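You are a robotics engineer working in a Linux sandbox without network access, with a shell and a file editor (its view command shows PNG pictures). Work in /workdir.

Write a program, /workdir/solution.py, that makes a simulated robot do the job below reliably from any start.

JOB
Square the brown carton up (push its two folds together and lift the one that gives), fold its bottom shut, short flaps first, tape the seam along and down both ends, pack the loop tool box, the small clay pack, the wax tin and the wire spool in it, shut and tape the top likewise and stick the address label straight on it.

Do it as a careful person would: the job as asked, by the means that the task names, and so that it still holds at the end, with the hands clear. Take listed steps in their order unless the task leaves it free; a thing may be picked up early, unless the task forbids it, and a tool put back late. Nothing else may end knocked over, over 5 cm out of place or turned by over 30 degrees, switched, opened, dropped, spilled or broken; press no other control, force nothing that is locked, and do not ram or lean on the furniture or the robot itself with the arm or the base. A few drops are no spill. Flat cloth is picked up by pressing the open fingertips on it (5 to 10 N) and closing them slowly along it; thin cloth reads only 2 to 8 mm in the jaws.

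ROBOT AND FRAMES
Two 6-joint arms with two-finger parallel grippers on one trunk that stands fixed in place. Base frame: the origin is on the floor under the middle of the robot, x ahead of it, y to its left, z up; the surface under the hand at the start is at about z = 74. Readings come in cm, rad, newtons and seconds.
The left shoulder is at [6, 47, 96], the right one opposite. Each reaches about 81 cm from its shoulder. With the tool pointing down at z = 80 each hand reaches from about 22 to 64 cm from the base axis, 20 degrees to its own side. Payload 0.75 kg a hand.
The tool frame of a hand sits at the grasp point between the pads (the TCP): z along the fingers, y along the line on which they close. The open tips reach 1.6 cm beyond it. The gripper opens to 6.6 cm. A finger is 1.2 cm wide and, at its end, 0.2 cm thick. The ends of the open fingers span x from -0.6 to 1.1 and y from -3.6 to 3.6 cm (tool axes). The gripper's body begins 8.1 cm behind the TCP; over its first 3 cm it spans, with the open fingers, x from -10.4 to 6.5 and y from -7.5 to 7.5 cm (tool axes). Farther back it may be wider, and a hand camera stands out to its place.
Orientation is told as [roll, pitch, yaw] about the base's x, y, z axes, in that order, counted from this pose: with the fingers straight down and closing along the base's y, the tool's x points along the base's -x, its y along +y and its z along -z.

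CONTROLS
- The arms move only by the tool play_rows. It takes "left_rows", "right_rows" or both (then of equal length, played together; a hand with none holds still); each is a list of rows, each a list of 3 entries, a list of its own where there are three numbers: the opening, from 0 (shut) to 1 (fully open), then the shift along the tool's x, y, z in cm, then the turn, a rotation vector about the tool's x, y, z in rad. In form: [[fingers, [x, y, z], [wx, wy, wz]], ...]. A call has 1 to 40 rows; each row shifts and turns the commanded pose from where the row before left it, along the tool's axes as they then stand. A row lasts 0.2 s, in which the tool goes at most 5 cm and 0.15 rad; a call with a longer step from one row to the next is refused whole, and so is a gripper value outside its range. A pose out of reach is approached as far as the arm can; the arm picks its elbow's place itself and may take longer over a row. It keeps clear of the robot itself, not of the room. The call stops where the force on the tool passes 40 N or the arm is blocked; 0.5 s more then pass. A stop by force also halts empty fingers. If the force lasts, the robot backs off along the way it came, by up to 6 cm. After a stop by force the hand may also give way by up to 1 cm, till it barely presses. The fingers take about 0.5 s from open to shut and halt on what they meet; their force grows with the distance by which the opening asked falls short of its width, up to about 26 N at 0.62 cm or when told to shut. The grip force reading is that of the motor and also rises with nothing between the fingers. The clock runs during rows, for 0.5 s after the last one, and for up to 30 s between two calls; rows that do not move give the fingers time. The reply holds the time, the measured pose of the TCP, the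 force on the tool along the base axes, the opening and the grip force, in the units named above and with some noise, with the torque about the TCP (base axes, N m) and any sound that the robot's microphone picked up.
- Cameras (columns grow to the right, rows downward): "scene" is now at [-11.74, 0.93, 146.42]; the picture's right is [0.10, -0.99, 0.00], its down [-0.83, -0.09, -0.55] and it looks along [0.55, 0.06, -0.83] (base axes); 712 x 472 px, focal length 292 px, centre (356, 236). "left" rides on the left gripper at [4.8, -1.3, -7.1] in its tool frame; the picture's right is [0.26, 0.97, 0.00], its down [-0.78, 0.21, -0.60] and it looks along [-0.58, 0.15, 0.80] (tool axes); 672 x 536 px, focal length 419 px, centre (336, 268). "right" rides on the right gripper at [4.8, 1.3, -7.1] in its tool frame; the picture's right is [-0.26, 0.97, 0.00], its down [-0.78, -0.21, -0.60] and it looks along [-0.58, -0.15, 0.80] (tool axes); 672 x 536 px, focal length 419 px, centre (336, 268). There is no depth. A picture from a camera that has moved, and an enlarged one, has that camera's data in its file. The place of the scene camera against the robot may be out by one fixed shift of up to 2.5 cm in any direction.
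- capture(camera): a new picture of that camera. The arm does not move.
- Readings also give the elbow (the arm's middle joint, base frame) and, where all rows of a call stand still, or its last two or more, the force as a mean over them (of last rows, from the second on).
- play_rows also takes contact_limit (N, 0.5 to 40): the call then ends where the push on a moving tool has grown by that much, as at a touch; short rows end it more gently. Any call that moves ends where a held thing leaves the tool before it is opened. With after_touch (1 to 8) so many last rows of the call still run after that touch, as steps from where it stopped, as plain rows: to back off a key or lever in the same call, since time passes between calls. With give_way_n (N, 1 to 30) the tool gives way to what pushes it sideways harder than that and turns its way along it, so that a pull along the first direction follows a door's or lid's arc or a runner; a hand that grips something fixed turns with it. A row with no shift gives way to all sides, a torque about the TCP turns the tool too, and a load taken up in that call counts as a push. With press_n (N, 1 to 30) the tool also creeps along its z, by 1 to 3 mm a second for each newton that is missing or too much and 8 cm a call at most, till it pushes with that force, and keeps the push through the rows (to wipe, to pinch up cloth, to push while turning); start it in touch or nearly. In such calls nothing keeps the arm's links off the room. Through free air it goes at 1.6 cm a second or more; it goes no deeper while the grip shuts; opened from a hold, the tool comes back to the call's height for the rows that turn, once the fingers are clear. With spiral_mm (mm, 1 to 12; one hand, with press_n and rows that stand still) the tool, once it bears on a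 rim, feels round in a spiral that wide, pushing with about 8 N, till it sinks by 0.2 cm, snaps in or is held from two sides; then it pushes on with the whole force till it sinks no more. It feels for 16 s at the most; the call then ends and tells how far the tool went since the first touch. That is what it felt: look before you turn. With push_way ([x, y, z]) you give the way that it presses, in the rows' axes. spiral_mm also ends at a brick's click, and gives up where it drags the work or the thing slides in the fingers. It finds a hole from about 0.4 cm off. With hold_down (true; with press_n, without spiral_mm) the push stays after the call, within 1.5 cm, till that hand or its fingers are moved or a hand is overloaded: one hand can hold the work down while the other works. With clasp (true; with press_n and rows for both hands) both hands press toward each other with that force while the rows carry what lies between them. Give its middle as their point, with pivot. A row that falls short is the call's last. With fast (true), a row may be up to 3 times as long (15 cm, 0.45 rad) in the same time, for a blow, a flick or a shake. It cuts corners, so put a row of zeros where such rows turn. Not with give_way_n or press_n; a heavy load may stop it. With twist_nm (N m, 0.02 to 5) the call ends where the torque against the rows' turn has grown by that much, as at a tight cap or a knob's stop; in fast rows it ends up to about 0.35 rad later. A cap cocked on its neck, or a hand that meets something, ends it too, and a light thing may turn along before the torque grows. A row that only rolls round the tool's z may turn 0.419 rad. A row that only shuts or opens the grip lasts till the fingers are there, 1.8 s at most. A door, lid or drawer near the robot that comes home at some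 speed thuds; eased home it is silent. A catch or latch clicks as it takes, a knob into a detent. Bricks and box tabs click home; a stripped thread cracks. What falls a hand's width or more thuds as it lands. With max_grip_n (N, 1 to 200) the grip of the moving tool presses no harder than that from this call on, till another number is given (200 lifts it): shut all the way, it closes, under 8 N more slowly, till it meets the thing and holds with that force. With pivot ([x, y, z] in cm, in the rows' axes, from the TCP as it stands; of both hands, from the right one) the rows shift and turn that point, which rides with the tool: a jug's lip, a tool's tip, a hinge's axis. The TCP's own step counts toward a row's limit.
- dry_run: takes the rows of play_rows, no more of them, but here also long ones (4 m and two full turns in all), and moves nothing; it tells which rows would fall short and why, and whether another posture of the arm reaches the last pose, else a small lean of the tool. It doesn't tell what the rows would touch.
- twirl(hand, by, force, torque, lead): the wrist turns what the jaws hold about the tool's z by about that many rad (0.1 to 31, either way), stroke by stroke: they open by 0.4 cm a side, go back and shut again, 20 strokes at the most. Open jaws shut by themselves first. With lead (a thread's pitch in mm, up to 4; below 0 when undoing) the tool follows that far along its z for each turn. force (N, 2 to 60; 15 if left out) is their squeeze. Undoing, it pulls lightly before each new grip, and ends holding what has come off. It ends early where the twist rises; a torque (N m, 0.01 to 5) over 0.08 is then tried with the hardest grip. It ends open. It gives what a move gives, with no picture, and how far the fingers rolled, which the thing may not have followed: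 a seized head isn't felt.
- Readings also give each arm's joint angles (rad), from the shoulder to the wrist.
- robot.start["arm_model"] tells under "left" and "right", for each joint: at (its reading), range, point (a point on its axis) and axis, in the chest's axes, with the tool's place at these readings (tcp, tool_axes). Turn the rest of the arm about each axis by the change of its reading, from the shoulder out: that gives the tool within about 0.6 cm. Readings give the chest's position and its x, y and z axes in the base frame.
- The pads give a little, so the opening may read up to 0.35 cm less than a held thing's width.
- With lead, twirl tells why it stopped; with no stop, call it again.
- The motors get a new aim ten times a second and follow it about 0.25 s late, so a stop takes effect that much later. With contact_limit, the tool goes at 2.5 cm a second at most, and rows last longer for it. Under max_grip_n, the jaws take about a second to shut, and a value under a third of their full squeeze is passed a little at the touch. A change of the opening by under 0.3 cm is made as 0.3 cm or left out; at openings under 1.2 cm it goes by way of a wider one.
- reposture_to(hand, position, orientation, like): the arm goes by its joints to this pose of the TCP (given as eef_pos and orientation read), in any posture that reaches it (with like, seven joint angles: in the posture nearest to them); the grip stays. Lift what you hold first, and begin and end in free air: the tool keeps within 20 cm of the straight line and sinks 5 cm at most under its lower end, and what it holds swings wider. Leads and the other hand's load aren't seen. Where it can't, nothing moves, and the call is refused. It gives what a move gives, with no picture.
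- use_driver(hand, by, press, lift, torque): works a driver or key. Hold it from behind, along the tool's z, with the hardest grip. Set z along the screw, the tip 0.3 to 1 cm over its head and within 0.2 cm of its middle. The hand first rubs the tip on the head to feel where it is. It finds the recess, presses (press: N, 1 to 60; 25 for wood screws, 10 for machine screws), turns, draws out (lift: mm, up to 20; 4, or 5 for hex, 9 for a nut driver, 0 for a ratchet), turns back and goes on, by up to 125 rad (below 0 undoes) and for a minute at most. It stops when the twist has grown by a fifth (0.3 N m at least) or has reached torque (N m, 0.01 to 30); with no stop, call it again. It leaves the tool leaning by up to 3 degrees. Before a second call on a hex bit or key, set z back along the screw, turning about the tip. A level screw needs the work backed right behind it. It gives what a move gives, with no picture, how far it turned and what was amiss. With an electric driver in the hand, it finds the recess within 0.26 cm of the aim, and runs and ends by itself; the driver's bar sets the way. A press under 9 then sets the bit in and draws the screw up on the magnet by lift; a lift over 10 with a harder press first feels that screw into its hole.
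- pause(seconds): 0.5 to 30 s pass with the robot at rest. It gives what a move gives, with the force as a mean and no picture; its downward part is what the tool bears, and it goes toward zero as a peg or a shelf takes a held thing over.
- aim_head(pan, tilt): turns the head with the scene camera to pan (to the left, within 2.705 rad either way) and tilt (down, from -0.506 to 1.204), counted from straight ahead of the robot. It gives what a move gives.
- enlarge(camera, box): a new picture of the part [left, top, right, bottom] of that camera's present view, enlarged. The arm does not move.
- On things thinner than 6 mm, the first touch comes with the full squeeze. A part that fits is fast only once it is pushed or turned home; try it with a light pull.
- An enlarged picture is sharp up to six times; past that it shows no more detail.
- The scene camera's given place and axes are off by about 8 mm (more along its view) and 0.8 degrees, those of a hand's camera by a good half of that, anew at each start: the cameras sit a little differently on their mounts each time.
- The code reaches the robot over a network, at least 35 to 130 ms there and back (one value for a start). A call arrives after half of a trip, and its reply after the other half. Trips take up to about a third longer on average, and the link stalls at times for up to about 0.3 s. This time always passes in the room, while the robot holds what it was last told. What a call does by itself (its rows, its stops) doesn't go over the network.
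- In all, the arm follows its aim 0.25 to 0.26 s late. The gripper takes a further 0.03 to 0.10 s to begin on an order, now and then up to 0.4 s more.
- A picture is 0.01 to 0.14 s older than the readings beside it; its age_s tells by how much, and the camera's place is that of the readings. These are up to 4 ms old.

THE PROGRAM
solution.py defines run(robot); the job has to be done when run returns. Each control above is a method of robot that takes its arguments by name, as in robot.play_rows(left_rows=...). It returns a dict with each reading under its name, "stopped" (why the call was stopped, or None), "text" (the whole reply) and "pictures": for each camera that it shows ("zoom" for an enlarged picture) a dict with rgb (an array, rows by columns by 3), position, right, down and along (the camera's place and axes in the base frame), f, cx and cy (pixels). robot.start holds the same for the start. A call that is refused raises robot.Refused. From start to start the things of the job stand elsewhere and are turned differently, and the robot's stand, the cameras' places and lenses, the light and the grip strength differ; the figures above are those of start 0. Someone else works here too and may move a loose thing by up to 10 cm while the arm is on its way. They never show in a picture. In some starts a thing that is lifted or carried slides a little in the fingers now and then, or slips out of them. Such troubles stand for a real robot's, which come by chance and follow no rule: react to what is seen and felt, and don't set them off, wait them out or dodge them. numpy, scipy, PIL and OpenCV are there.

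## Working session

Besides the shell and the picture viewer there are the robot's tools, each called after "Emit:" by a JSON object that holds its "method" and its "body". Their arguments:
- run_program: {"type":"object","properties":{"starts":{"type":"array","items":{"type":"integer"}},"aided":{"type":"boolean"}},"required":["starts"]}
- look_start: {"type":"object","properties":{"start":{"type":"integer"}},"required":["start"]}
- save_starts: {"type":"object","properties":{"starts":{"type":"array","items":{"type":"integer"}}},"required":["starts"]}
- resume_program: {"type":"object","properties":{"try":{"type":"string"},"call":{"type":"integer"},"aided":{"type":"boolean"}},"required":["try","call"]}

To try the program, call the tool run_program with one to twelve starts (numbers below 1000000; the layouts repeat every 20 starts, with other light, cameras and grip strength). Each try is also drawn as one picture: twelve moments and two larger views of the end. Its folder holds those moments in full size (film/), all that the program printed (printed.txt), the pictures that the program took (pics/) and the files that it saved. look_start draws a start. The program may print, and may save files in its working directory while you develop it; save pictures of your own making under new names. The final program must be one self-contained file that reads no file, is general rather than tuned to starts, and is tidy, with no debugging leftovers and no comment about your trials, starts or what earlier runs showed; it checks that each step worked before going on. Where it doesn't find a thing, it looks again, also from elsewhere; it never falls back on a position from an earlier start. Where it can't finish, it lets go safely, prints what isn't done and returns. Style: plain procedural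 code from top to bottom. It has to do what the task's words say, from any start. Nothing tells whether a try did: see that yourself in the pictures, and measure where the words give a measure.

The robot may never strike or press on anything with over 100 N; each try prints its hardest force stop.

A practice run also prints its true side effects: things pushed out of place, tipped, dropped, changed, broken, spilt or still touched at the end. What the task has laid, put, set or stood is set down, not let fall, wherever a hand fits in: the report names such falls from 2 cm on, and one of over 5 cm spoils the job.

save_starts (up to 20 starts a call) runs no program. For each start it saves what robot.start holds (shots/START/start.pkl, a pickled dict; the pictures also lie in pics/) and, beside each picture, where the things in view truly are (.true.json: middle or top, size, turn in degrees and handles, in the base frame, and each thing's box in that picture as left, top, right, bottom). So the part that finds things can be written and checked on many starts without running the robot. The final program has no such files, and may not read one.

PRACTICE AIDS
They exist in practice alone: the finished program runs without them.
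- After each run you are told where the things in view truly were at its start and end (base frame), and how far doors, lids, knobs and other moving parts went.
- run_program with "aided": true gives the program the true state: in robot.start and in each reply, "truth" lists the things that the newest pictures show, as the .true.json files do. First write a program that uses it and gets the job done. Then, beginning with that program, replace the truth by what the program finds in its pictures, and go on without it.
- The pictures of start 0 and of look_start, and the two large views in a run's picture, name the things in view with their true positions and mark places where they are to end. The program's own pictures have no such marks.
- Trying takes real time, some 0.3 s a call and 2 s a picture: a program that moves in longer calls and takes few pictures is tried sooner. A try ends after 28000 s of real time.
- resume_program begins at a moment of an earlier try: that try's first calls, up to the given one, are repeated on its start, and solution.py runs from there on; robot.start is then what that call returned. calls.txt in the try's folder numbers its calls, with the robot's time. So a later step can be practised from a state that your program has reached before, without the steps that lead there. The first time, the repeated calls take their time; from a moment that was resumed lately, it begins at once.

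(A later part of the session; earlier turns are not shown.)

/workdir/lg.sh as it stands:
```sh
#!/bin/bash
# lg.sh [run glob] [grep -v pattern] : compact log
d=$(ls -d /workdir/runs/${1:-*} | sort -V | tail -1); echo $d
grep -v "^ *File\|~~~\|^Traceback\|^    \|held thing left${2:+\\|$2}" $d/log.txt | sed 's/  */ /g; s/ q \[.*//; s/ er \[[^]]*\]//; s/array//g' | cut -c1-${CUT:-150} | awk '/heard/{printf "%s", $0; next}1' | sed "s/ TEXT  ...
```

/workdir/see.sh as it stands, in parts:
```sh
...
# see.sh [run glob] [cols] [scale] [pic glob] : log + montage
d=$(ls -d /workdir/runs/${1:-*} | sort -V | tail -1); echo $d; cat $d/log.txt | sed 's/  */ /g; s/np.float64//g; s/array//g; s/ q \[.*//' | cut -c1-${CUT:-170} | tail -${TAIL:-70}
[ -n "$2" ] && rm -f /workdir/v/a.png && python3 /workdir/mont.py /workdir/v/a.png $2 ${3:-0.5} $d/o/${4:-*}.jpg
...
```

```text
truly, at the end (base frame, cm): brown carton middle [40.4, -5.4, 79.0], turned -75.0 degrees; loop tool box middle [36.0, -7.1, 75.9], turned 105.0 degrees; brown carton inside top [32.9, -7.3, 74.8], turned -75.0 degrees; small clay pack middle [30.0, -8.5, 76.3], turned -76.0 degrees; wax tin middle [29.8, -8.2, 79.2], turned 171.0 degrees; wire spool middle [36.5, -6.7, 78.8], turned -32.0 degrees; address label middle [60.5, 21.2, 81.5], turned -94.0 degrees; lid middle [46.0, 47.5, 84.6], turned -90.0 degrees; lid middle [46.0, -67.0, 84.6], turned -90.0 degrees; shellac tub middle [46.0, 47.5, 79.4], turned -90.0 degrees; clay slip tub middle [46.0, -67.0, 79.4], turned -90.0 degrees
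truly, parts that move: brown carton left bottom flap turns from 90 (shut) to 0 (open) degrees: 0 at the start, 0 to 160 on the way, 89.7 at the end; brown carton left wall turns from 90 (shut) to 0 (open) degrees: 2 at the start, 2 to 135 on the way, 87.5 at the end; brown carton front bottom flap turns from 90 (shut) to 0 (open) degrees: 0 at the start, -25.9 to 90.4 on the way, 90 at the end; brown carton left top flap turns from 90 (shut) to 0 (open) degrees: 0 at the start, 0 to 1.4 on the way, 1.2 at the end; brown carton front top flap turns from 90 (shut) to 0 (open) degrees: 0 at the start, -50.1 to 3.3 on the way, -26.4 at the end; brown carton back bottom flap turns from 90 (shut) to 0 (open) degrees: 0 at the start, -25.2 to 90.5 on the way, 90 at the end; brown carton back wall turns from 90 (shut) to 0 (open) degrees: 178 at the start, 45 to 178 on the way, 92.5 at the end; brown carton back top flap turns from 90 (shut) to 0 (open) degrees: 0 at the start, -40.6 to 1.2 on the way, -16 at the end
While trying to pack the clay pack: the clay pack is not in the left hand
While trying to pack the clay pack: the clay pack has been moved
While trying to fold the top's short flaps: stopped in row 10 (right hand): the force on the tool passed its limit at 42 N (the readings are from after the stop); the commanded pose is now the measured one
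While trying to fold the top's short flaps: stopped in row 10 (right hand): the force on the tool passed its limit at 49 N (the readings are from after the stop); the commanded pose is now the measured one
While trying to fold the top's short flaps: stopped in row 10 (right hand): the force on the tool passed its limit at 44 N (the readings are from after the stop); the commanded pose is now the measured one
FAILED fold the top's short flaps

start 34: the program ran to its end; ended at 978 s after 582 calls; force stops 0; side effects: none; picture: runs/112_start34/film.png
truly, at the start (base frame, cm): brown carton middle [46.0, -9.5, 74.2], turned -90.0 degrees; loop tool box middle [48.0, 8.7, 75.2], turned -117.0 degrees; brown carton inside top [41.8, -9.5, 81.8], turned -90.0 degrees; small clay pack middle [34.1, 19.3, 75.6], turned 75.0 degrees; wax tin middle [48.3, 25.1, 75.3], turned -25.0 degrees; wire spool middle [32.4, 31.4, 75.7], turned 81.0 degrees; address label middle [58.0, 15.0, 81.5], turned -90.0 degrees; lid middle [46.0, 42.5, 84.6], turned -90.0 degrees; shellac tub middle [46.0, 42.5, 79.4], turned -90.0 degrees; label feeder middle [60.6, 15.0, 77.7], turned -90.0 degrees; brown carton left bottom flap middle [37.8, -6.0, 74.8], turned to 0.0 degrees (shut 90.0, open 0.0); brown carton front bottom flap middle [37.4, -9.5, 74.2], turned to 0.0 degrees (shut 90.0, open 0.0); brown carton back bottom flap middle [37.4, -24.5, 75.1], turned to 0.0 degrees (shut 90.0, open 0.0); brown carton left wall middle [46.0, -6.0, 74.8], turned to 2.0 degrees (shut 90.0, open 0.0); brown carton left top flap middle [54.2, -6.0, 74.8], turned to 0.0 degrees (shut 90.0, open 0.0); brown carton back wall middle [46.0, -24.5, 75.1], turned to 178.0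 degrees (shut 90.0, open 0.0)
truly, at the end (base frame, cm): brown carton middle [46.0, -9.5, 74.2], turned -90.0 degrees; loop tool box middle [48.0, 8.7, 75.2], turned -117.0 degrees; brown carton inside top [41.8, -9.5, 81.8], turned -90.0 degrees; small clay pack middle [38.1, 19.8, 75.6], turned 100.0 degrees; wax tin middle [48.3, 25.1, 75.3], turned -25.0 degrees; wire spool middle [32.4, 31.4, 75.7], turned 81.0 degrees; address label middle [58.0, 15.0, 81.5], turned -90.0 degrees; lid middle [46.0, 42.5, 84.6], turned -90.0 degrees; lid middle [46.0, -72.0, 84.6], turned -90.0 degrees; shellac tub middle [46.0, 42.5, 79.4], turned -90.0 degrees; clay slip tub middle [46.0, -72.0, 79.4], turned -90.0 degrees; red tape gun middle [48.4, -48.3, 76.9], turned 5.0 degrees
truly, parts that move: brown carton left bottom flap turns from 90 (shut) to 0 (open) degrees: 0 at the start, 0 to 0 on the way, 0 at the end; brown carton front bottom flap turns from 90 (shut) to 0 (open) degrees: 0 at the start, 0 to 0 on the way, 0 at the end; brown carton back bottom flap turns from 90 (shut) to 0 (open) degrees: 0 at the start, 0 to 0 on the way, 0 at the end; brown carton left wall turns from 90 (shut) to 0 (open) degrees: 2 at the start, 2 to 2 on the way, 2 at the end; brown carton left top flap turns from 90 (shut) to 0 (open) degrees: 0 at the start, 0 to 0 on the way, 0 at the end; brown carton back wall turns from 90 (shut) to 0 (open) degrees: 178 at the start, 178 to 178 on the way, 178 at the end; brown carton front top flap turns from 90 (shut) to 0 (open) degrees: 0 at the start, 0 to 0 on the way, 0 at the end; brown carton back top flap turns from 90 (shut) to 0 (open) degrees: 0 at the start, 0 to 0 on the way, 0 at the end
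While trying to make room: the loop tool box lies where it cannot be gripped
While trying to make room: the loop tool box lies where it cannot be gripped
While trying to make room: the loop tool box lies where it cannot be gripped
While trying to make room: the loop tool box lies where it cannot be gripped
While trying to make room: the loop tool box lies where it cannot be gripped
While trying to make room: the loop tool box lies where it cannot be gripped
While trying to make room: the loop tool box lies where it cannot be gripped
While trying to make room: the loop tool box lies where it cannot be gripped
While trying to make room: the loop tool box lies where it cannot be gripped
While trying to make room: the loop tool box lies where it cannot be gripped
While trying to make room: the loop tool box lies where it cannot be gripped
FAILED make room

start 35: the program ran to its end; ended at 1566 s after 750 calls; force stops 0; side effects: none; picture: runs/112_start35/film.png
truly, at the start (base frame, cm): brown carton middle [44.5, -11.6, 74.2], turned -93.0 degrees; loop tool box middle [38.7, 16.7, 75.2], turned -25.0 degrees; brown carton inside top [40.3, -11.4, 81.8], turned -93.0 degrees; small clay pack middle [34.4, 29.3, 75.6], turned -71.0 degrees; wax tin middle [49.8, 26.8, 75.3], turned -18.0 degrees; wire spool middle [38.2, 7.1, 75.7], turned -124.0 degrees; address label middle [55.6, 11.7, 81.5], turned -96.0 degrees; label feeder middle [58.2, 11.5, 77.7], turned -96.0 degrees; lid middle [41.0, 42.5, 84.6], turned -90.0 degrees; brown carton left bottom flap middle [36.5, -7.7, 74.8], turned to 0.0 degrees (shut 90.0, open 0.0); brown carton left wall middle [44.7, -8.1, 74.8], turned to 2.0 degrees (shut 90.0, open 0.0); brown carton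 front bottom flap middle [35.9, -11.2, 74.2], turned to 0.0 degrees (shut 90.0, open 0.0); shellac tub middle [41.0, 42.5, 79.4], turned -90.0 degrees; brown carton left top flap middle [52.9, -8.5, 74.8], turned to 0.0 degrees (shut 90.0, open 0.0); brown carton back bottom flap middle [35.2, -26.2, 75.1], turned to 0.0 degrees (shut 90.0, open 0.0); brown carton front top flap middle [53.2, -12.0, 74.2], turned to 0.0 degrees (shut 90.0, open 0.0)
truly, at the end (base frame, cm): brown carton middle [40.3, -8.9, 79.0], turned -78.0 degrees; address label middle [29.7, -10.8, 84.0], turned -168.0 degrees; lid middle [41.0, 42.5, 84.6], turned -90.0 degrees; lid middle [41.0, -72.0, 84.6], turned -90.0 degrees; shellac tub middle [41.0, 42.5, 79.4], turned -90.0 degrees; clay slip tub middle [41.0, -72.0, 79.4], turned -90.0 degrees; red tape gun middle [44.9, -48.1, 76.9], turned 6.0 degrees
truly, parts that move: brown carton left bottom flap turns from 90 (shut) to 0 (open) degrees: 0 at the start, 0 to 164.6 on the way, 89.7 at the end; brown carton left wall turns from 90 (shut) to 0 (open) degrees: 2 at the start, 2 to 135 on the way, 89.1 at the end; brown carton front bottom flap turns from 90 (shut) to 0 (open) degrees: 0 at the start, -26.2 to 91.3 on the way, 90 at the end; brown carton left top flap turns from 90 (shut) to 0 (open) degrees: 0 at the start, 0 to 164.9 on the way, 97.8 at the end; brown carton back bottom flap turns from 90 (shut) to 0 (open) degrees: 0 at the start, -26.1 to 91 on the way, 90 at the end; brown carton front top flap turns from 90 (shut) to 0 (open) degrees: 0 at the start, -42.2 to 90.8 on the way, 90.7 at the end; brown carton back wall turns from 90 (shut) to 0 (open) degrees: 178 at the start, 45 to 178 on the way, 90.9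 at the end; brown carton right bottom flap turns from 90 (shut) to 0 (open) degrees: -0 at the start, -0 to 167.4 on the way, 89.7 at the end

start 36: the program ran to its end; ended at 1580 s after 745 calls; force stops 0; side effects: none; picture: runs/112_start36/film.png
truly, at the start (base frame, cm): loop tool box middle [35.3, 19.6, 75.2], turned -62.0 degrees; brown carton inside top [52.4, -10.9, 81.8], turned -141.0 degrees; small clay pack middle [34.8, 6.3, 75.6], turned -125.0 degrees; wax tin middle [56.8, 24.6, 75.3], turned -112.0 degrees; wire spool middle [32.6, 32.6, 75.7], turned 42.0 degrees; address label middle [47.0, 12.8, 81.5], turned -105.0 degrees; label feeder middle [49.5, 12.1, 77.7], turned -105.0 degrees; brown carton back bottom flap middle [37.9, -16.8, 75.1], turned to 0.0 degrees (shut 90.0, open 0.0); brown carton back wall middle [43.3, -23.6, 75.1], turned to 178.0 degrees (shut 90.0, open 0.0); brown carton front bottom flap middle [49.6, -7.5, 74.2], turned to 0.0 degrees (shut 90.0, open 0.0); lid middle [46.0, 42.5, 84.6], turned -90.0 degrees; brown carton left bottom flap middle [52.6, -5.6, 74.8], turned to 0.0 degrees (shut 90.0, open 0.0); shellac tub middle [46.0, 42.5, 79.4], turned -90.0 degrees; brown carton left wall middle [57.7, -12.0, 74.8], turned to 2.0 degrees (shut 90.0, open 0.0); brown carton back top flap middle [48.7, -30.3, 75.1], turned to 0.0 degrees (shut 90.0, open 0.0); brown carton front top flap middle [60.4, -20.9, 74.2], turned to 0.0 degrees (shut 90.0, open 0.0)
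truly, at the end (base frame, cm): brown carton middle [40.7, -8.2, 79.0], turned -79.0 degrees; address label middle [30.6, -10.7, 84.0], turned -169.0 degrees; lid middle [46.0, 42.5, 84.6], turned -90.0 degrees; lid middle [46.0, -72.0, 84.6], turned -90.0 degrees; shellac tub middle [46.0, 42.5, 79.4], turned -90.0 degrees; clay slip tub middle [46.0, -72.0, 79.4], turned -90.0 degrees; red tape gun middle [49.8, -48.0, 76.9], turned 6.0 degrees
truly, parts that move: brown carton back bottom flap turns from 90 (shut) to 0 (open) degrees: 0 at the start, -25.1 to 90.6 on the way, 90 at the end; brown carton back wall turns from 90 (shut) to 0 (open) degrees: 178 at the start, 45 to 178 on the way, 92.6 at the end; brown carton front bottom flap turns from 90 (shut) to 0 (open) degrees: 0 at the start, -25.4 to 90.5 on the way, 90 at the end; brown carton left bottom flap turns from 90 (shut) to 0 (open) degrees: 0 at the start, 0 to 168 on the way, 89.7 at the end; brown carton left wall turns from 90 (shut) to 0 (open) degrees: 2 at the start, 2 to 135 on the way, 87.4 at the end; brown carton back top flap turns from 90 (shut) to 0 (open) degrees: 0 at the start, -40.1 to 90.4 on the way, 90.2 at the end; brown carton front top flap turns from 90 (shut) to 0 (open) degrees: 0 at the start, -42.8 to 90.5 on the way, 90.4 at the end; brown carton left top flap turns from 90 (shut) to 0 (open) degrees: 0 at the start, 0 to 166.9 on the way, 97.4 at the end

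start 37: the program ran to its end; ended at 758 s after 369 calls; force stops 2, the hardest at 41 N; side effects: none; picture: runs/112_start37/film.png
truly, at the start (base frame, cm): brown carton middle [45.6, -11.7, 74.2], turned -98.0 degrees; loop tool box middle [46.5, 9.3, 75.2], turned 88.0 degrees; brown carton inside top [41.4, -11.1, 81.8], turned -98.0 degrees; small clay pack middle [35.8, 16.9, 75.6], turned -118.0 degrees; wax tin middle [32.1, 35.3, 75.3], turned -13.0 degrees; wire spool middle [54.0, 28.0, 75.7], turned 33.0 degrees; address label middle [57.4, 12.9, 81.5], turned -70.0 degrees; brown carton left bottom flap middle [37.9, -7.1, 74.8], turned to 0.0 degrees (shut 90.0, open 0.0); brown carton front bottom flap middle [37.0, -10.5, 74.2], turned to 0.0 degrees (shut 90.0, open 0.0); lid middle [46.0, 42.5, 84.6], turned -90.0 degrees; brown carton back bottom flap middle [35.0, -25.3, 75.1], turned to 0.0 degrees (shut 90.0, open 0.0); brown carton left wall middle [46.1, -8.2, 74.8], turned to 2.0 degrees (shut 90.0, open 0.0); shellac tub middle [46.0, 42.5, 79.4], turned -90.0 degrees; brown carton back wall middle [43.5, -26.5, 75.1], turned to 178.0 degrees (shut 90.0, open 0.0); brown carton left top flap middle [54.2, -9.3, 74.8], turned to 0.0 degrees (shut 90.0, open 0.0); brown carton front top flap middle [54.1, -12.9, 74.2], turned to 0.0 degrees (shut 90.0, open 0.0)
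truly, at the end (base frame, cm): brown carton middle [32.1, -1.3, 74.2], turned -88.0 degrees; loop tool box middle [46.6, 25.5, 75.2], turned -58.0 degrees; small clay pack middle [40.3, 25.1, 75.6], turned 142.0 degrees; wax tin middle [32.1, 35.3, 75.3], turned -13.0 degrees; wire spool middle [54.0, 28.0, 75.7], turned 33.0 degrees; address label middle [57.4, 12.9, 81.5], turned -70.0 degrees; brown carton back wall middle [32.1, -0.5, 89.5], turned to 87.2 degrees (shut 90.0, open 0.0); brown carton back top flap middle [40.7, -0.3, 89.5], turned to 0.0 degrees (shut 90.0, open 0.0); brown carton back bottom flap middle [23.4, -0.8, 89.5], turned to 0.0 degrees (shut 90.0, open 0.0); brown carton right wall middle [32.4, -12.1, 81.9], turned to 92.8 degrees (shut 90.0, open 0.0); brown carton right top flap middle [40.7, -11.8, 81.8], turned to 0.0 degrees (shut 90.0, open 0.0); brown carton right bottom flap middle [24.2, -12.4, 81.8], turned to -0.0 degrees (shut 90.0, open 0.0); brown carton left wall middle [31.7, 10.3, 81.9], turned to 92.8 degrees (shut 90.0, open 0.0); brown carton left top flap middle [40.0, 10.5, 81.9], turned to 0.2 degrees (shut 90.0, open 0.0); brown carton left bottom flap middle [23.5, 10.0, 81.9], turned to -0.0 degrees (shut 90.0, open 0.0); brown carton front top flap middle [40.7, -1.0, 74.2], turned to 0.3 degrees (shut 90.0, open 0.0)
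truly, parts that move: brown carton left bottom flap turns from 90 (shut) to 0 (open) degrees: 0 at the start, 0 to 0 on the way, -0 at the end; brown carton front bottom flap turns from 90 (shut) to 0 (open) degrees: 0 at the start, 0 to 0.1 on the way, 0.1 at the end; brown carton back bottom flap turns from 90 (shut) to 0 (open) degrees: 0 at the start, 0 to 0 on the way, 0 at the end; brown carton left wall turns from 90 (shut) to 0 (open) degrees: 2 at the start, 2 to 135 on the way, 92.8 at the end; brown carton back wall turns from 90 (shut) to 0 (open) degrees: 178 at the start, 45 to 178 on the way, 87.2 at the end; brown carton left top flap turns from 90 (shut) to 0 (open) degrees: 0 at the start, 0 to 0.2 on the way, 0.2 at the end; brown carton front top flap turns from 90 (shut) to 0 (open) degrees: 0 at the start, 0 to 0.3 on the way, 0.3 at the end; brown carton back top flap turns from 90 (shut) to 0 (open) degrees: 0 at the start, 0 to 0 on the way, 0 at the end
While trying to calibrate on the flat carton: the flat carton has been moved
While trying to square the carton up: stopped in row 2 (left hand): the force on the tool passed its limit at 40 N (the readings are from after the stop); the commanded pose is now the measured one
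While trying to square the carton up: stopped in row 9 (left hand): the force on the tool passed its limit at 41 N (the readings are from after the stop); the commanded pose is now the measured one
FAILED square the carton up

start 38: the program ran to its end; ended at 1123 s after 561 calls; force stops 0; side effects: none; picture: runs/112_start38/film.png
truly, at the start (base frame, cm): brown carton middle [41.4, -12.8, 74.2], turned -88.0 degrees; loop tool box middle [44.2, 18.0, 75.2], turned 78.0 degrees; brown carton inside top [37.2, -12.9, 81.8], turned -88.0 degrees; small clay pack middle [33.1, 5.3, 75.6], turned -74.0 degrees; wax tin middle [33.5, 16.5, 75.3], turned -65.0 degrees; wire spool middle [61.2, 26.7, 75.7], turned -144.0 degrees; address label middle [60.3, 8.8, 81.5], turned -62.0 degrees; brown carton left bottom flap middle [33.0, -9.5, 74.8], turned to 0.0 degrees (shut 90.0, open 0.0); brown carton front bottom flap middle [32.7, -13.1, 74.2], turned to 0.0 degrees (shut 90.0, open 0.0); brown carton left wall middle [41.2, -9.3, 74.8], turned to 2.0 degrees (shut 90.0, open 0.0); brown carton back bottom flap middle [33.3, -28.0, 75.1], turned to 0.0 degrees (shut 90.0, open 0.0); lid middle [46.0, 42.5, 84.6], turned -90.0 degrees; brown carton back wall middle [41.9, -27.7, 75.1], turned to 178.0 degrees (shut 90.0, open 0.0); brown carton left top flap middle [49.5, -9.0, 74.8], turned to 0.0 degrees (shut 90.0, open 0.0); brown carton front top flap middle [50.0, -12.5, 74.2], turned to 0.0 degrees (shut 90.0, open 0.0); brown carton back top flap middle [50.5, -27.4, 75.1], turned to 0.0 degrees (shut 90.0, open 0.0)
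truly, at the end (base frame, cm): brown carton middle [27.9, -14.7, 86.4], turned -69.0 degrees; loop tool box middle [44.2, 18.0, 75.2], turned 78.0 degrees; brown carton inside top [35.0, -12.0, 90.6], turned -69.0 degrees; small clay pack middle [33.9, 34.4, 75.6], turned 21.0 degrees; wax tin middle [33.5, 23.8, 75.3], turned -26.0 degrees; wire spool middle [61.2, 26.7, 75.7], turned -144.0 degrees; address label middle [60.3, 8.8, 81.5], turned -62.0 degrees; lid middle [46.0, 42.5, 84.6], turned -90.0 degrees; lid middle [46.0, -72.0, 84.6], turned -90.0 degrees; shellac tub middle [46.0, 42.5, 79.4], turned -90.0 degrees; clay slip tub middle [46.0, -72.0, 79.4], turned -90.0 degrees; brown carton right wall middle [39.1, -22.8, 86.4], turned to 87.5 degrees (shut 90.0, open 0.0); brown carton right bottom flap middle [37.9, -19.2, 90.1], turned to 101.4 degrees (shut 90.0, open 0.0); red tape gun middle [49.6, -46.8, 76.9], turned 5.0 degrees
truly, parts that move: brown carton left bottom flap turns from 90 (shut) to 0 (open) degrees: 0 at the start, 0 to 157.9 on the way, 92.1 at the end; brown carton front bottom flap turns from 90 (shut) to 0 (open) degrees: 0 at the start, -23.9 to 90.4 on the way, 90.2 at the end; brown carton left wall turns from 90 (shut) to 0 (open) degrees: 2 at the start, 2 to 135 on the way, 87.5 at the end; brown carton back bottom flap turns from 90 (shut) to 0 (open) degrees: 0 at the start, -24.9 to 90.6 on the way, 90.5 at the end; brown carton back wall turns from 90 (shut) to 0 (open) degrees: 178 at the start, 45 to 178 on the way, 92.5 at the end; brown carton left top flap turns from 90 (shut) to 0 (open) degrees: 0 at the start, 0 to 2 on the way, 1.3 at the end; brown carton front top flap turns from 90 (shut) to 0 (open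) degrees: 0 at the start, -0.5 to 1.9 on the way, 0.6 at the end; brown carton back top flap turns from 90 (shut) to 0 (open) degrees: 0 at the start, -1.9 to 2.2 on the way, -0.2 at the end
While trying to tape the bottom: stopped in row 4 (right hand): the arm was blocked; the commanded pose is now the measured one
While trying to tape the bottom: stopped in row 4 (right hand): the arm was blocked; the commanded pose is now the measured one
While trying to tape the bottom: stopped in row 4 (right hand): the arm was blocked; the commanded pose is now the measured one
FAILED tape the bottom

start 39: the program ran to its end; ended at 1422 s after 720 calls; force stops 1, the hardest at 40 N; side effects: none; picture: runs/112_start39/film.png
truly, at the start (base frame, cm): loop tool box middle [62.6, 32.0, 75.2], turned 79.0 degrees; brown carton inside top [44.1, -5.1, 81.8], turned -126.0 degrees; small clay pack middle [45.7, 31.7, 75.6], turned 161.0 degrees; wax tin middle [28.1, 27.8, 75.3], turned 97.0 degrees; wire spool middle [31.7, 13.7, 75.7], turned 171.0 degrees; address label middle [53.5, 15.0, 81.5], turned -76.0 degrees; brown carton back bottom flap middle [31.7, -14.6, 75.1], turned to 0.0 degrees (shut 90.0, open 0.0); brown carton front bottom flap middle [40.5, -2.5, 74.2], turned to 0.0 degrees (shut 90.0, open 0.0); brown carton back wall middle [38.7, -19.7, 75.1], turned to 178.0 degrees (shut 90.0, open 0.0); brown carton left bottom flap middle [42.9, 0.1, 74.8], turned to 0.0 degrees (shut 90.0, open 0.0); lid middle [41.0, 47.5, 84.6], turned -90.0 degrees; brown carton left wall middle [49.6, -4.7, 74.8], turned to 2.0 degrees (shut 90.0, open 0.0); shellac tub middle [41.0, 47.5, 79.4], turned -90.0 degrees; brown carton back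 top flap middle [45.7, -24.8, 75.1], turned to 0.0 degrees (shut 90.0, open 0.0); label feeder middle [56.0, 15.7, 77.7], turned -76.0 degrees; brown carton front top flap middle [54.5, -12.7, 74.2], turned to 0.0 degrees (shut 90.0, open 0.0)
truly, at the end (base frame, cm): brown carton middle [26.5, -12.0, 86.4], turned -80.0 degrees; loop tool box middle [62.6, 32.0, 75.2], turned 79.0 degrees; brown carton inside top [34.1, -10.6, 90.6], turned -80.0 degrees; small clay pack middle [45.7, 31.7, 75.6], turned 161.0 degrees; wax tin middle [28.1, 27.8, 75.3], turned 97.0 degrees; wire spool middle [39.6, 21.0, 75.7], turned -8.0 degrees; address label middle [53.5, 15.0, 81.5], turned -76.0 degrees; lid middle [41.0, 47.5, 84.6], turned -90.0 degrees; lid middle [41.0, -67.0, 84.6], turned -90.0 degrees; shellac tub middle [41.0, 47.5, 79.4], turned -90.0 degrees; clay slip tub middle [41.0, -67.0, 79.4], turned -90.0 degrees; red tape gun middle [44.3, -42.6, 76.9], turned 5.0 degrees; brown carton right wall middle [36.1, -21.8, 86.4], turned to 88.8 degrees (shut 90.0, open 0.0); brown carton right bottom flap middle [35.5, -18.0, 90.3], turned to 97.9 degrees (shut 90.0, open 0.0)
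truly, parts that move: brown carton back bottom flap turns from 90 (shut) to 0 (open) degrees: 0 at the start, -25.7 to 90.7 on the way, 90.7 at the end; brown carton front bottom flap turns from 90 (shut) to 0 (open) degrees: 0 at the start, -24.9 to 90.8 on the way, 90.7 at the end; brown carton back wall turns from 90 (shut) to 0 (open) degrees: 178 at the start, 45 to 178 on the way, 91.2 at the end; brown carton left bottom flap turns from 90 (shut) to 0 (open) degrees: 0 at the start, -0.8 to 165.1 on the way, 100.5 at the end; brown carton left wall turns from 90 (shut) to 0 (open) degrees: 2 at the start, 2 to 135 on the way, 88.8 at the end; brown carton back top flap turns from 90 (shut) to 0 (open) degrees: 0 at the start, -5.6 to 7.2 on the way, 0.5 at the end; brown carton front top flap turns from 90 (shut) to 0 (open) degrees: 0 at the start, -0.1 to 1.3 on the way, 0.3 at the end; brown carton left top flap turns from 90 (shut) to 0 (open) degrees: 0 at the start, 0 to 1.4 on the way, 1.1 at the end
While trying to make room: the wire spool has been moved
While trying to make room: the wire spool has been moved
While trying to make room: the wire spool has been moved
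While trying to make room: the wire spool has been moved
While trying to square the carton up: stopped in row 16 (right hand): the force on the tool passed its limit at 40 N (the readings are from after the stop); the commanded pose is now the measured one
FAILED tape the bottom

start 44: the program ran to its end; ended at 1640 s after 781 calls; force stops 0; side effects: none; picture: runs/112_start44/film.png
truly, at the start (base frame, cm): loop tool box middle [40.3, 20.0, 75.2], turned 6.0 degrees; brown carton inside top [32.8, -15.0, 81.8], turned -68.0 degrees; small clay pack middle [42.4, 32.2, 75.6], turned -3.0 degrees; wax tin middle [33.5, 11.7, 75.3], turned 110.0 degrees; wire spool middle [32.1, 27.7, 75.7], turned 2.0 degrees; address label middle [58.5, 19.2, 81.5], turned -104.0 degrees; brown carton left wall middle [35.4, -10.2, 74.8], turned to 2.0 degrees (shut 90.0, open 0.0); brown carton left top flap middle [43.0, -7.1, 74.8], turned to 0.0 degrees (shut 90.0, open 0.0); brown carton front top flap middle [44.7, -10.2, 74.2], turned to 0.0 degrees (shut 90.0, open 0.0); brown carton left bottom flap middle [27.8, -13.3, 74.8], turned to 0.0 degrees (shut 90.0, open 0.0); brown carton front bottom flap middle [28.7, -16.7, 74.2], turned to 0.0 degrees (shut 90.0, open 0.0); brown carton back wall middle [42.4, -27.3, 75.1], turned to 178.0 degrees (shut 90.0, open 0.0); brown carton back top flap middle [50.4, -24.0, 75.1], turned to 0.0 degrees (shut 90.0, open 0.0); brown carton back bottom flap middle [34.4, -30.6, 75.1], turned to 0.0 degrees (shut 90.0, open 0.0); lid middle [46.0, 42.5, 84.6], turned -90.0 degrees; shellac tub middle [46.0, 42.5, 79.4], turned -90.0 degrees
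truly, at the end (base frame, cm): brown carton middle [40.6, -9.1, 79.0], turned -81.0 degrees; address label middle [29.5, -11.1, 84.0], turned -171.0 degrees; lid middle [46.0, 42.5, 84.6], turned -90.0 degrees; lid middle [46.0, -72.0, 84.6], turned -90.0 degrees; shellac tub middle [46.0, 42.5, 79.4], turned -90.0 degrees; clay slip tub middle [46.0, -72.0, 79.4], turned -90.0 degrees; red tape gun middle [49.5, -48.0, 76.9], turned 6.0 degrees
truly, parts that move: brown carton left wall turns from 90 (shut) to 0 (open) degrees: 2 at the start, 2 to 135 on the way, 88 at the end; brown carton left top flap turns from 90 (shut) to 0 (open) degrees: 0 at the start, 0 to 163.9 on the way, 95.4 at the end; brown carton front top flap turns from 90 (shut) to 0 (open) degrees: 0 at the start, -49.8 to 90.5 on the way, 90.4 at the end; brown carton left bottom flap turns from 90 (shut) to 0 (open) degrees: 0 at the start, 0 to 162.9 on the way, 89.7 at the end; brown carton front bottom flap turns from 90 (shut) to 0 (open) degrees: 0 at the start, -26.3 to 90.6 on the way, 90 at the end; brown carton back wall turns from 90 (shut) to 0 (open) degrees: 178 at the start, 45 to 178 on the way, 92 at the end; brown carton back top flap turns from 90 (shut) to 0 (open) degrees: 0 at the start, -40.7 to 90.4 on the way, 90.3 at the end; brown carton back bottom flap turns from 90 (shut) to 0 (open) degrees: 0 at the start, -25.9 to 90.4 on the way, 90 at the end
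While trying to make room: the clay pack is not in the left hand

start 48: the program ran to its end; ended at 864 s after 436 calls; force stops 0; side effects: none; picture: runs/112_start48/film.png
truly, at the start (base frame, cm): brown carton middle [40.3, -16.3, 74.2], turned -86.0 degrees; loop tool box middle [48.5, 5.4, 75.2], turned 103.0 degrees; brown carton inside top [36.1, -16.6, 81.8], turned -86.0 degrees; small clay pack middle [30.3, 6.2, 75.6], turned -55.0 degrees; wax tin middle [55.2, 26.5, 75.3], turned -163.0 degrees; wire spool middle [44.1, 20.2, 75.7], turned -122.0 degrees; address label middle [57.2, 7.3, 81.5], turned -95.0 degrees; brown carton left bottom flap middle [31.8, -13.4, 74.8], turned to 0.0 degrees (shut 90.0, open 0.0); lid middle [41.0, 37.5, 84.6], turned -90.0 degrees; brown carton front bottom flap middle [31.7, -16.9, 74.2], turned to 0.0 degrees (shut 90.0, open 0.0); brown carton left wall middle [40.1, -12.8, 74.8], turned to 2.0 degrees (shut 90.0, open 0.0); brown carton back bottom flap middle [32.9, -31.9, 75.1], turned to 0.0 degrees (shut 90.0, open 0.0); shellac tub middle [41.0, 37.5, 79.4], turned -90.0 degrees; brown carton left top flap middle [48.3, -12.2, 74.8], turned to 0.0 degrees (shut 90.0, open 0.0); brown carton back wall middle [41.5, -31.2, 75.1], turned to 178.0 degrees (shut 90.0, open 0.0); brown carton front top flap middle [48.9, -15.6, 74.2], turned to 0.0 degrees (shut 90.0, open 0.0)
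truly, at the end (base frame, cm): brown carton middle [25.7, -12.1, 86.4], turned -80.0 degrees; loop tool box middle [28.1, 35.3, 75.2], turned -122.0 degrees; brown carton inside top [33.3, -10.8, 90.6], turned -80.0 degrees; small clay pack middle [29.7, 23.8, 75.6], turned 179.0 degrees; wax tin middle [55.2, 26.5, 75.3], turned -163.0 degrees; wire spool middle [44.1, 20.2, 75.7], turned -122.0 degrees; address label middle [57.2, 7.3, 81.5], turned -95.0 degrees; lid middle [40.8, 38.0, 84.6], turned -95.0 degrees; lid middle [41.0, -77.2, 84.6], turned -90.0 degrees; shellac tub middle [40.8, 38.0, 79.4], turned -95.0 degrees; red tape gun middle [48.4, -43.4, 82.7], turned 94.0 degrees; clay slip tub middle [41.0, -77.2, 79.4], turned -90.0 degrees; brown carton right wall middle [35.2, -21.9, 86.4], turned to 89.5 degrees (shut 90.0, open 0.0); brown carton right bottom flap middle [34.6, -18.2, 90.0], turned to 102.7 degrees (shut 90.0, open 0.0)
truly, parts that move: brown carton left bottom flap turns from 90 (shut) to 0 (open) degrees: 0 at the start, 0 to 164 on the way, 99.7 at the end; brown carton front bottom flap turns from 90 (shut) to 0 (open) degrees: 0 at the start, -26.3 to 90.9 on the way, 90.9 at the end; brown carton left wall turns from 90 (shut) to 0 (open) degrees: 2 at the start, 2 to 135 on the way, 89.5 at the end; brown carton back bottom flap turns from 90 (shut) to 0 (open) degrees: 0 at the start, -26.3 to 91.1 on the way, 91 at the end; brown carton left top flap turns from 90 (shut) to 0 (open) degrees: 0 at the start, 0 to 0 on the way, -0 at the end; brown carton back wall turns from 90 (shut) to 0 (open) degrees: 178 at the start, 45 to 178 on the way, 90.5 at the end; brown carton front top flap turns from 90 (shut) to 0 (open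) degrees: 0 at the start, 0 to 1.9 on the way, 0.6 at the end; brown carton back top flap turns from 90 (shut) to 0 (open) degrees: 0 at the start, -2.3 to 6.6 on the way, 1.2 at the end
While trying to tape the bottom: the tape gun is not in the right hand
While trying to tape the bottom: a pose is out of reach of the right hand
While trying to tape the bottom: the tape gun is not where it was
FAILED tape the bottom
```

```bash
cd /workdir; for s in 31 39; do echo "--- $s"; CUT=135 TAIL=2000 ./lg.sh 112_start$s | sed 's/\[[0-9]*\] rip/R/g; s/ F \[[^]]*\] L \[[^]]*\]//; s/\] tape /] /' | awk '/== done 6/{f=1} f' | grep -v "carton \[\|gun 0" | cut -c1-120 | head -24; done
```

```text
--- 31
== done 6 fold the bottom's long flaps tries 1 call 326 t 682.6
[353] [ -1.6 -4.5 -32. ] r [-1.5 0.2 -4.1] w 2.16 24.8
 R, rip[354] wall r [ 0.3 -0.2 4.1] w 2.48 25.0
 R[356] down r [2.5 0.1 2.2] w 2.16 25.0
 R R R[359] [9. 1.2 7. ] r [ 9. -0. 2.] w 2.16 25.1
 R R R R, rip R R[373] [22.2 1.2 7. ] r [22.4 -0.1 1.3] w 2.2 24.8
 [376] TEXT ['the left forearm leant on something, up to 5 N
 [377] TEXT ['the left forearm leant on something, up to 5 N
[377] [24.4 -2. 62. ] r [25.2 0. -3. ] w 2.3 25.0
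 [379] snap, rip[379] wall r [24. 0.1 -5.3] w 2.52 24.7
[397] note tint [3.9 3.9 3.9 3.8 3.8 3.9 4. 3.9 4. ]
[400] note tint [-0. -0. 1.2]
[404] note tint [4.1 3.9 3.8]
[431] [ -1.6 -4.5 -32. ] r [-1.7 0.1 -4.2] w 2.16 24.2
 R, rip[432] wall r [ 0.7 -0.3 4.5] w 2.45 25.1
 R[434] down r [2.4 0.2 2.3] w 2.2 25.4
 R R R[437] [9. 1.2 7. ] r [8.9 0.1 2.2] w 2.16 24.7
 R R R R, rip R R[451] [22.2 1.2 7. ] r [22.2 -0. 1.4] w 2.16 25.4
 [454] TEXT ['the left forearm leant on something, up to 5 N
 [455] TEXT ['the left forearm leant on something, up to 5 N
[455] [24.4 -2. 62. ] r [25.1 0. -2.9] w 2.3 24.7
 [457] snap, rip[457] wall r [23.8 0. -5.4] w 2.52 25.0
[475] note tint [3.9 4. 3.9 3.9 3.9 4. 4. 3.9 4. ]
[478] note tint [0.1 0. 1.7]
--- 39
== done 6 fold the bottom's long flaps tries 1 call 464 t 906.8
[487] [ -1.6 -4.5 -32. ] r [-1.6 0.1 -4.3] w 2.19 22.0
 R[488] wall r [ 1.9 -0.2 6.1] w 2.3 21.8
 R[490] down r [2.6 0.1 2.2] w 2.19 22.0
 R R R[493] [9. 1.2 7. ] r [ 8.9 -0.1 2.1] w 2.19 21.8
 R R R R R R[506] [22.2 1.2 7. ] r [22.2 0. 1.6] w 2.19 21.7
[510] [24.4 -2. 62. ] r [24.6 0.1 -1.9] w 2.19 22.4
[512] wall r [24.2 0.2 -6. ] w 2.62 22.1
 [513] snap[514] wall r [24.1 0.4 -5.9] w 2.62 21.9
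[516] wall r [24.2 1. -5.9] w 2.65 22.3
[518] wall r [24.2 -0.2 -5.8] w 2.65 23.0
[536] note tint [3.8 3.7 3.7 3.7 3.7 3.8 3.7 3.8 3.8]
[539] note tint [ 0.1 -0.3 0. ]
[543] note tint [ 3.7 3.7 -0. ]
[574] [ -1.6 -4.5 -32. ] r [-1.6 0. -4.2] w 2.19 22.0
 R[575] wall r [ 1.8 -0.3 5.8] w 2.32 22.6
 R[577] down r [2.6 0.2 2.4] w 2.19 21.9
 R R[580] [9. 1.2 7. ] r [8.9 0. 2.3] w 2.19 21.8
 R R R R R R[595] [22.2 1.2 7. ] r [22.2 -0. 1.6] w 2.19 22.1
[599] [24.4 -2. 62. ] r [24.5 -0. -2. ] w 2.19 22.1
[601] wall r [24.3 0.2 -5.8] w 2.62 21.3
 [602] snap[603] wall r [24.1 0.4 -5.7] w 2.62 21.8
[605] wall r [24.1 1. -5.7] w 2.62 22.2
[607] wall r [24.1 -0.2 -5.4] w 2.62 21.8
```

```bash
cd /workdir && for s in 30 32 33 35 36 44 38 48; do echo "--- $s"; grep -v "^ *File" runs/112_start$s/log.txt | sed 's/  */ /g; s/ q \[.*//; s/ er \[[^]]*\]//; s/array//g' | grep -B1 "tape wall\|tape \[24\|tape \[9\|MISHAP.*\(gun\|right hand\)\|leant" | grep -v "^--\|tape \[22\|tape \[ -1\|tape down" | sed "s/ TEXT \['heard://; s/'\]//; s/ F \[[^]]*\] L \[[^]]*\]//; s/\[[0-9]*\]//; s/ tape / /; s/\[9. 1.2 7. \] r \[[^ ]* *[^ ]* *[^ ]*/top &/" | sed 's/top \[9. 1.2 7. \]/top/; s/\[24.4 -2. /lean[/' | cut -c1-60 | tr '\n' '|' | sed 's/ rip| top/ top/g' | cut -c1-620; echo; done; grep -h "tint" runs/112_start{30,32,33,35,36,44}/log.txt | awk 'NF<9' | cut -d' ' -f4- | tr '\n' ' '
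```

```text
--- 30
  rip, rip| wall r [2.3 0. 6.8] w 2.17 31.6|  top r [9. 0.1 2. ] w 2.17 31.7|  TEXT ['the left forearm leant on something, up to 5 N|  TEXT ['the left forearm leant on something, up to 6 N| lean[61. ] r [25.4 -0.1 -3.4] w 2.35 31.8|  snap, rip| wall r [23.8 0.1 -5.6] w 2.54 31.7|  rip, rip| wall r [ 2.5 -0.1 6.7] w 2.17 32.2|  top r [ 9. -0.1 1.5] w 2.17 31.5|  TEXT ['the left forearm leant on something, up to 5 N|  TEXT ['the left forearm leant on something, up to 5 N| lean[62. ] r [24.9 -0.2 -2.7] w 2.28 32.0|  rip| wall r [24.2 0.1 -5.4] w 2.54 32.1|  rip, rip| wall r [ 2.4 -0. 7.2] w 2.17 31.6|  top r [8.9 0.

--- 32
  rip, rip| wall r [ 2.3 -0.2 6.7] w 2.22 31.0|  top r [ 8.8 -0. 2.2] w 2.17 31.5| lean[59. ] r [24.6 -0.1 -1.8] w 2.17 31.3| wall r [22.7 0.2 -5.8] w 2.41 31.4| wall r [22.8 0.5 -4.1] w 2.41 30.8| wall r [22.8 0.8 -5.4] w 2.43 31.1| wall r [22.6 -0.4 -7. ] w 2.44 31.1|  snap| MISHAP stopped in row 4 (right hand): the force on the tool|  rip, rip| wall r [ 2.2 -0.1 6.6] w 2.21 30.4|  top r [ 8.8 -0. 1.9] w 2.17 30.9| lean[62. ] r [24.5 -0.1 -2.1] w 2.17 30.8|  rip| wall r [23.3 0.1 -4.5] w 2.43 31.2|  rip, rip| wall r [ 2.2 -0.1 6.7] w 2.22 30.8|  top r [ 8.8 -0. 2.1] w 2.17 31.5| lean[62. ] r [24.5 0. -2.2] w 2.

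--- 33
  rip, rip| wall r [ 1.3 -0.2 5.5] w 2.35 32.7|  top r [8.8 0. 1.9] w 2.17 33.0| lean[62. ] r [24.8 0. -1.9] w 2.17 33.1|  rip| wall r [23.4 -0. -4.6] w 2.46 32.9|  STOP stopped in row 10 (right hand): the force on the tool| MISHAP stopped in row 10 (right hand): the force on the too|  STOP stopped in row 10 (right hand): the force on the tool| MISHAP stopped in row 10 (right hand): the force on the too|  STOP stopped in row 10 (right hand): the force on the tool| MISHAP stopped in row 10 (right hand): the force on the too|

--- 35
  rip, rip| wall r [ 2.4 -0.1 6.8] w 2.16 33.1|  top r [ 9. -0.2 1.7] w 2.16 33.5| lean[62. ] r [24.7 0.1 -1.8] w 2.16 32.8|  rip| wall r [24.3 -0.1 -5.9] w 2.55 33.4|  rip, rip| wall r [ 2.4 -0.1 6.8] w 2.16 32.3|  top r [ 9. -0.1 1.8] w 2.16 33.5| lean[57. ] r [24.5 0. -1.8] w 2.16 33.2|  rip, snap, rip| wall r [24. -0.1 -5.2] w 2.51 32.9|

--- 36
  rip, rip| wall r [ 2.2 -0.3 6.2] w 2.24 31.9|  top r [8.8 0.1 1.8] w 2.17 33.1| lean[62. ] r [24.7 0.2 -1.9] w 2.17 32.7|  rip| wall r [23.9 0. -5.5] w 2.51 33.0|  rip, rip| wall r [ 2.5 -0.4 6.9] w 2.2 33.5|  top r [ 9. -0. 1.6] w 2.17 33.2| lean[57. ] r [24.5 0. -1.8] w 2.17 32.7|  rip, snap, rip| wall r [23.9 0.2 -4.9] w 2.51 32.8|

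--- 44
  rip, rip| wall r [ 1.3 -0.2 5. ] w 2.4 33.1|  top r [8.9 0. 2.2] w 2.18 33.1| lean[62. ] r [24.6 -0. -2. ] w 2.18 32.9|  rip| wall r [23.5 0.1 -4.8] w 2.46 32.9|  rip, rip| wall r [ 1.5 -0.4 5.6] w 2.37 32.6|  top r [9. 0.1 1.9] w 2.18 32.6| lean[55. ] r [24.5 -0. -1.9] w 2.18 33.0|  rip, snap, rip| wall r [23.7 -0.1 -5.3] w 2.5 32.6|

--- 38
  rip, rip| wall r [ 0.9 -0.2 4.6] w 2.45 21.6|  top r [ 8.9 -0.1 2. ] w 2.18 21.9| lean[62. ] r [24.6 0. -2. ] w 2.18 22.0| wall r [24.3 0.2 -6.6] w 2.63 21.9|  snap| wall r [24.2 0.3 -7.4] w 2.64 21.7| wall r [24.1 1. -7. ] w 2.64 22.1| wall r [24. -0.3 -8.3] w 2.65 22.1|  STOP stopped in row 4 (right hand): the arm was blocked; t| MISHAP stopped in row 4 (right hand): the arm was blocked; |  rip, rip| wall r [0.8 0. 4.5] w 2.45 21.9|  top r [ 8.9 -0. 1.7] w 2.18 22.2| lean[62. ] r [24.7 -0.1 -2.2] w 2.18 22.2| wall r [24.4 0.2 -7.2] w 2.66 21.6|  snap| wall r [24.6 0.4 -7.6] w 2.7 21.9| wall r [24.5 1.1 -7.4] 

--- 48
  rip, rip| wall r [ 2.3 -0.2 6.6] w 2.18 33.1|  top r [ 8.9 -0. 1.6] w 2.18 32.8|  TEXT ['the left forearm leant on something, up to 7 N|  TEXT ['the left forearm leant on something, up to 8 N| lean[62. ] r [26.7 -0.1 -5. ] w 2.53 33.0| wall r [23.7 0.1 -5.2] w 2.51 33.4| wall r [23.8 0. -5.6] w 2.53 32.8| wall r [23.7 0.7 -4.9] w 2.51 33.1| wall r [23.7 -0.3 -5.1] w 2.5 32.8|  thud| MISHAP the gun is not in the right hand|  TEXT ["right hand out of reach, approached as far as the a| MISHAP a pose is out of reach of the right hand| gun 0.54 [ 47.3 -30.2 -87. ] None| MISHAP the gun is not where it was|

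[ 0.3 -0.1  1.1] [3.1 2.9 3.2] [2.  1.6 1.6] [3.2 2.9 2.9] [1.7 1.6 1.5] [2.9 3.1 3.1] [ 2.2  2.2 -0. ] [3.7 3.7 3.6] [2.3 2.2 1.9] [3.8 3.6 3.7] [2.  2.6 2.6] [3.5 3.4 3.5] [2.6 2.5 2.3] [3.9 3.7 3.8] [2.4 2.  2. ] [3.4 3.5 3.4] [2.1 2.1 2.1] [3.6 3.6 3.4] [2.  2.2 2.1] [3.7 3.8 3.7] [2.5 2.  1.9] [3.5 3.4 3.2] [1.6 1.7 1.6] [3.3 3.2 3.2] [1.6 1.7 1.6] [3.1 3.  3.1] 
```

```bash
cd /workdir && for s in 32 38 33 37 39; do echo "--- $s"; grep -A3 MISHAP runs/112_start$s/log.txt | grep -A3 "stopped in" | sed 's/  */ /g; s/array//g; s/the force on the tool passed its limit/F/; s/(the readings.*//; s/; the commanded.*//; s/ < persist.*//' | grep -v "^--" | awk '/MISHAP/{n++; h=($0~/right hand/)?"at r":"at l"} n<=2 && (/MISHAP/||/where/||index($0,h))' | cut -c1-170; done; grep -B16 -m1 MISHAP runs/112_start32/log.txt | grep "tape \[22\|tape wall" | sed 's/  */ /g' | cut -c1-130 | head -3
```

```text
--- 32
[335] MISHAP stopped in row 4 (right hand): F at 40 N 
[335] at r tip [30.5 16. 95.1] e [ -1.4 6. -11.4] er [-33. -4. 1.] F [ -1. -10. -2.] w 2.45 q [ 1.5 1.1 0.9 -1.7 1.3 -2.1]
where lift_gun:364 < tape_seam:518
[598] MISHAP stopped in row 12 (right hand): F at 43 N 
[598] at r tip [ 42. -11. 89.] e [ 0.3 -0.1 0.7] er [ 0. 0. -1.] F [-1. 2. 4.] w 0.25 q [0.5 0.4 1.8 1.1 0.9 1.3]
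where bend_long_flaps:158 < spread_flaps:13
--- 38
[320] MISHAP stopped in row 4 (right hand): the arm was blocked
[320] at r tip [29.4 16.2 94.7] e [ -1.8 6.4 -11.6] er [-35. -6. 0.] F [ 0. -9. -3.] w 2.65 q [ 1.5 1. 1. -1.8 1.2 -2.1]
where lift_gun:364 < tape_seam:518
[426] MISHAP stopped in row 4 (right hand): the arm was blocked
[426] at r tip [30.3 15.6 94.9] e [ -1.4 6.2 -11.1] er [-35. -5. 0.] F [ -1. -11. -2.] w 2.71 q [ 1.5 1. 1. -1.8 1.2 -2.1]
where lift_gun:364 < tape_seam:518
--- 33
[555] MISHAP stopped in row 10 (right hand): F at 42 N 
[555] at r tip [ 30.8 -17.6 81.8] e [0.1 0.5 1.7] er [ 1. 0. -2.] F [-5. -5. 11.] w 5.8 q [0.7 0.3 2.1 0.3 0.7 0.3]
where nip_short_flap:183 < fold_short_flaps:196
[582] MISHAP stopped in row 10 (right hand): F at 49 N 
[582] at r tip [ 30.4 -16.8 84.4] e [ 0. -0. 2.7] er [ 2. -0. -0.] F [ 0. -1. 2.] w 6.59 q [0.8 0.2 2. 0.3 0.8 0.3]
where nip_short_flap:183 < fold_short_flaps:196
--- 37
[264] MISHAP stopped in row 2 (left hand): F at 40 N 
[264] at l tip [34.4 18.6 76.1] e [ 0.2 -0.5 0.8] er [-1. -1. -1.] F [-2. -0. 3.] w 5.02 q [0.6 0.4 2.1 0.7 0.4 1.6]
where settle:332 < approach:52 < push_open:274 < square_up:343
[293] MISHAP stopped in row 9 (left hand): F at 41 N 
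[293] at l tip [34.2 19.1 74.2] e [-0.1 1.4 0.2] er [0. 0. 0.] F [-1. 3. 7.] w 4.86 q [0.6 0.5 2.1 0.7 0.4 1.6]
where both:269 < push_open:277 < square_up:343
--- 39
[281] MISHAP stopped in row 16 (right hand): F at 40 N 
[281] at r tip [ 39.1 -23.6 87.2] e [ 1.5 -8.2 -0. ] er [ 0. -1. 1.] F [3. 0. 3.] w 5.02 q [ 0.6 0.3 1.8 0.1 1. -1.2]
where both:269 < push_open:285 < square_up:340
[321] tape [22.2 1.2 7. ] r [22.4 -0.1 1.2] F [ 0. -7. 4.] L [-2. 1. 13.] w 2.17 31.1
[327] tape wall r [22.7 0.2 -5.8] F [-0. 14. -5.] L [ 1. -2. 19.] w 2.41 31.4
[329] tape wall r [22.8 0.5 -4.1] F [-0. 8. -3.] L [ 2. -0. 19.] w 2.41 30.8
```

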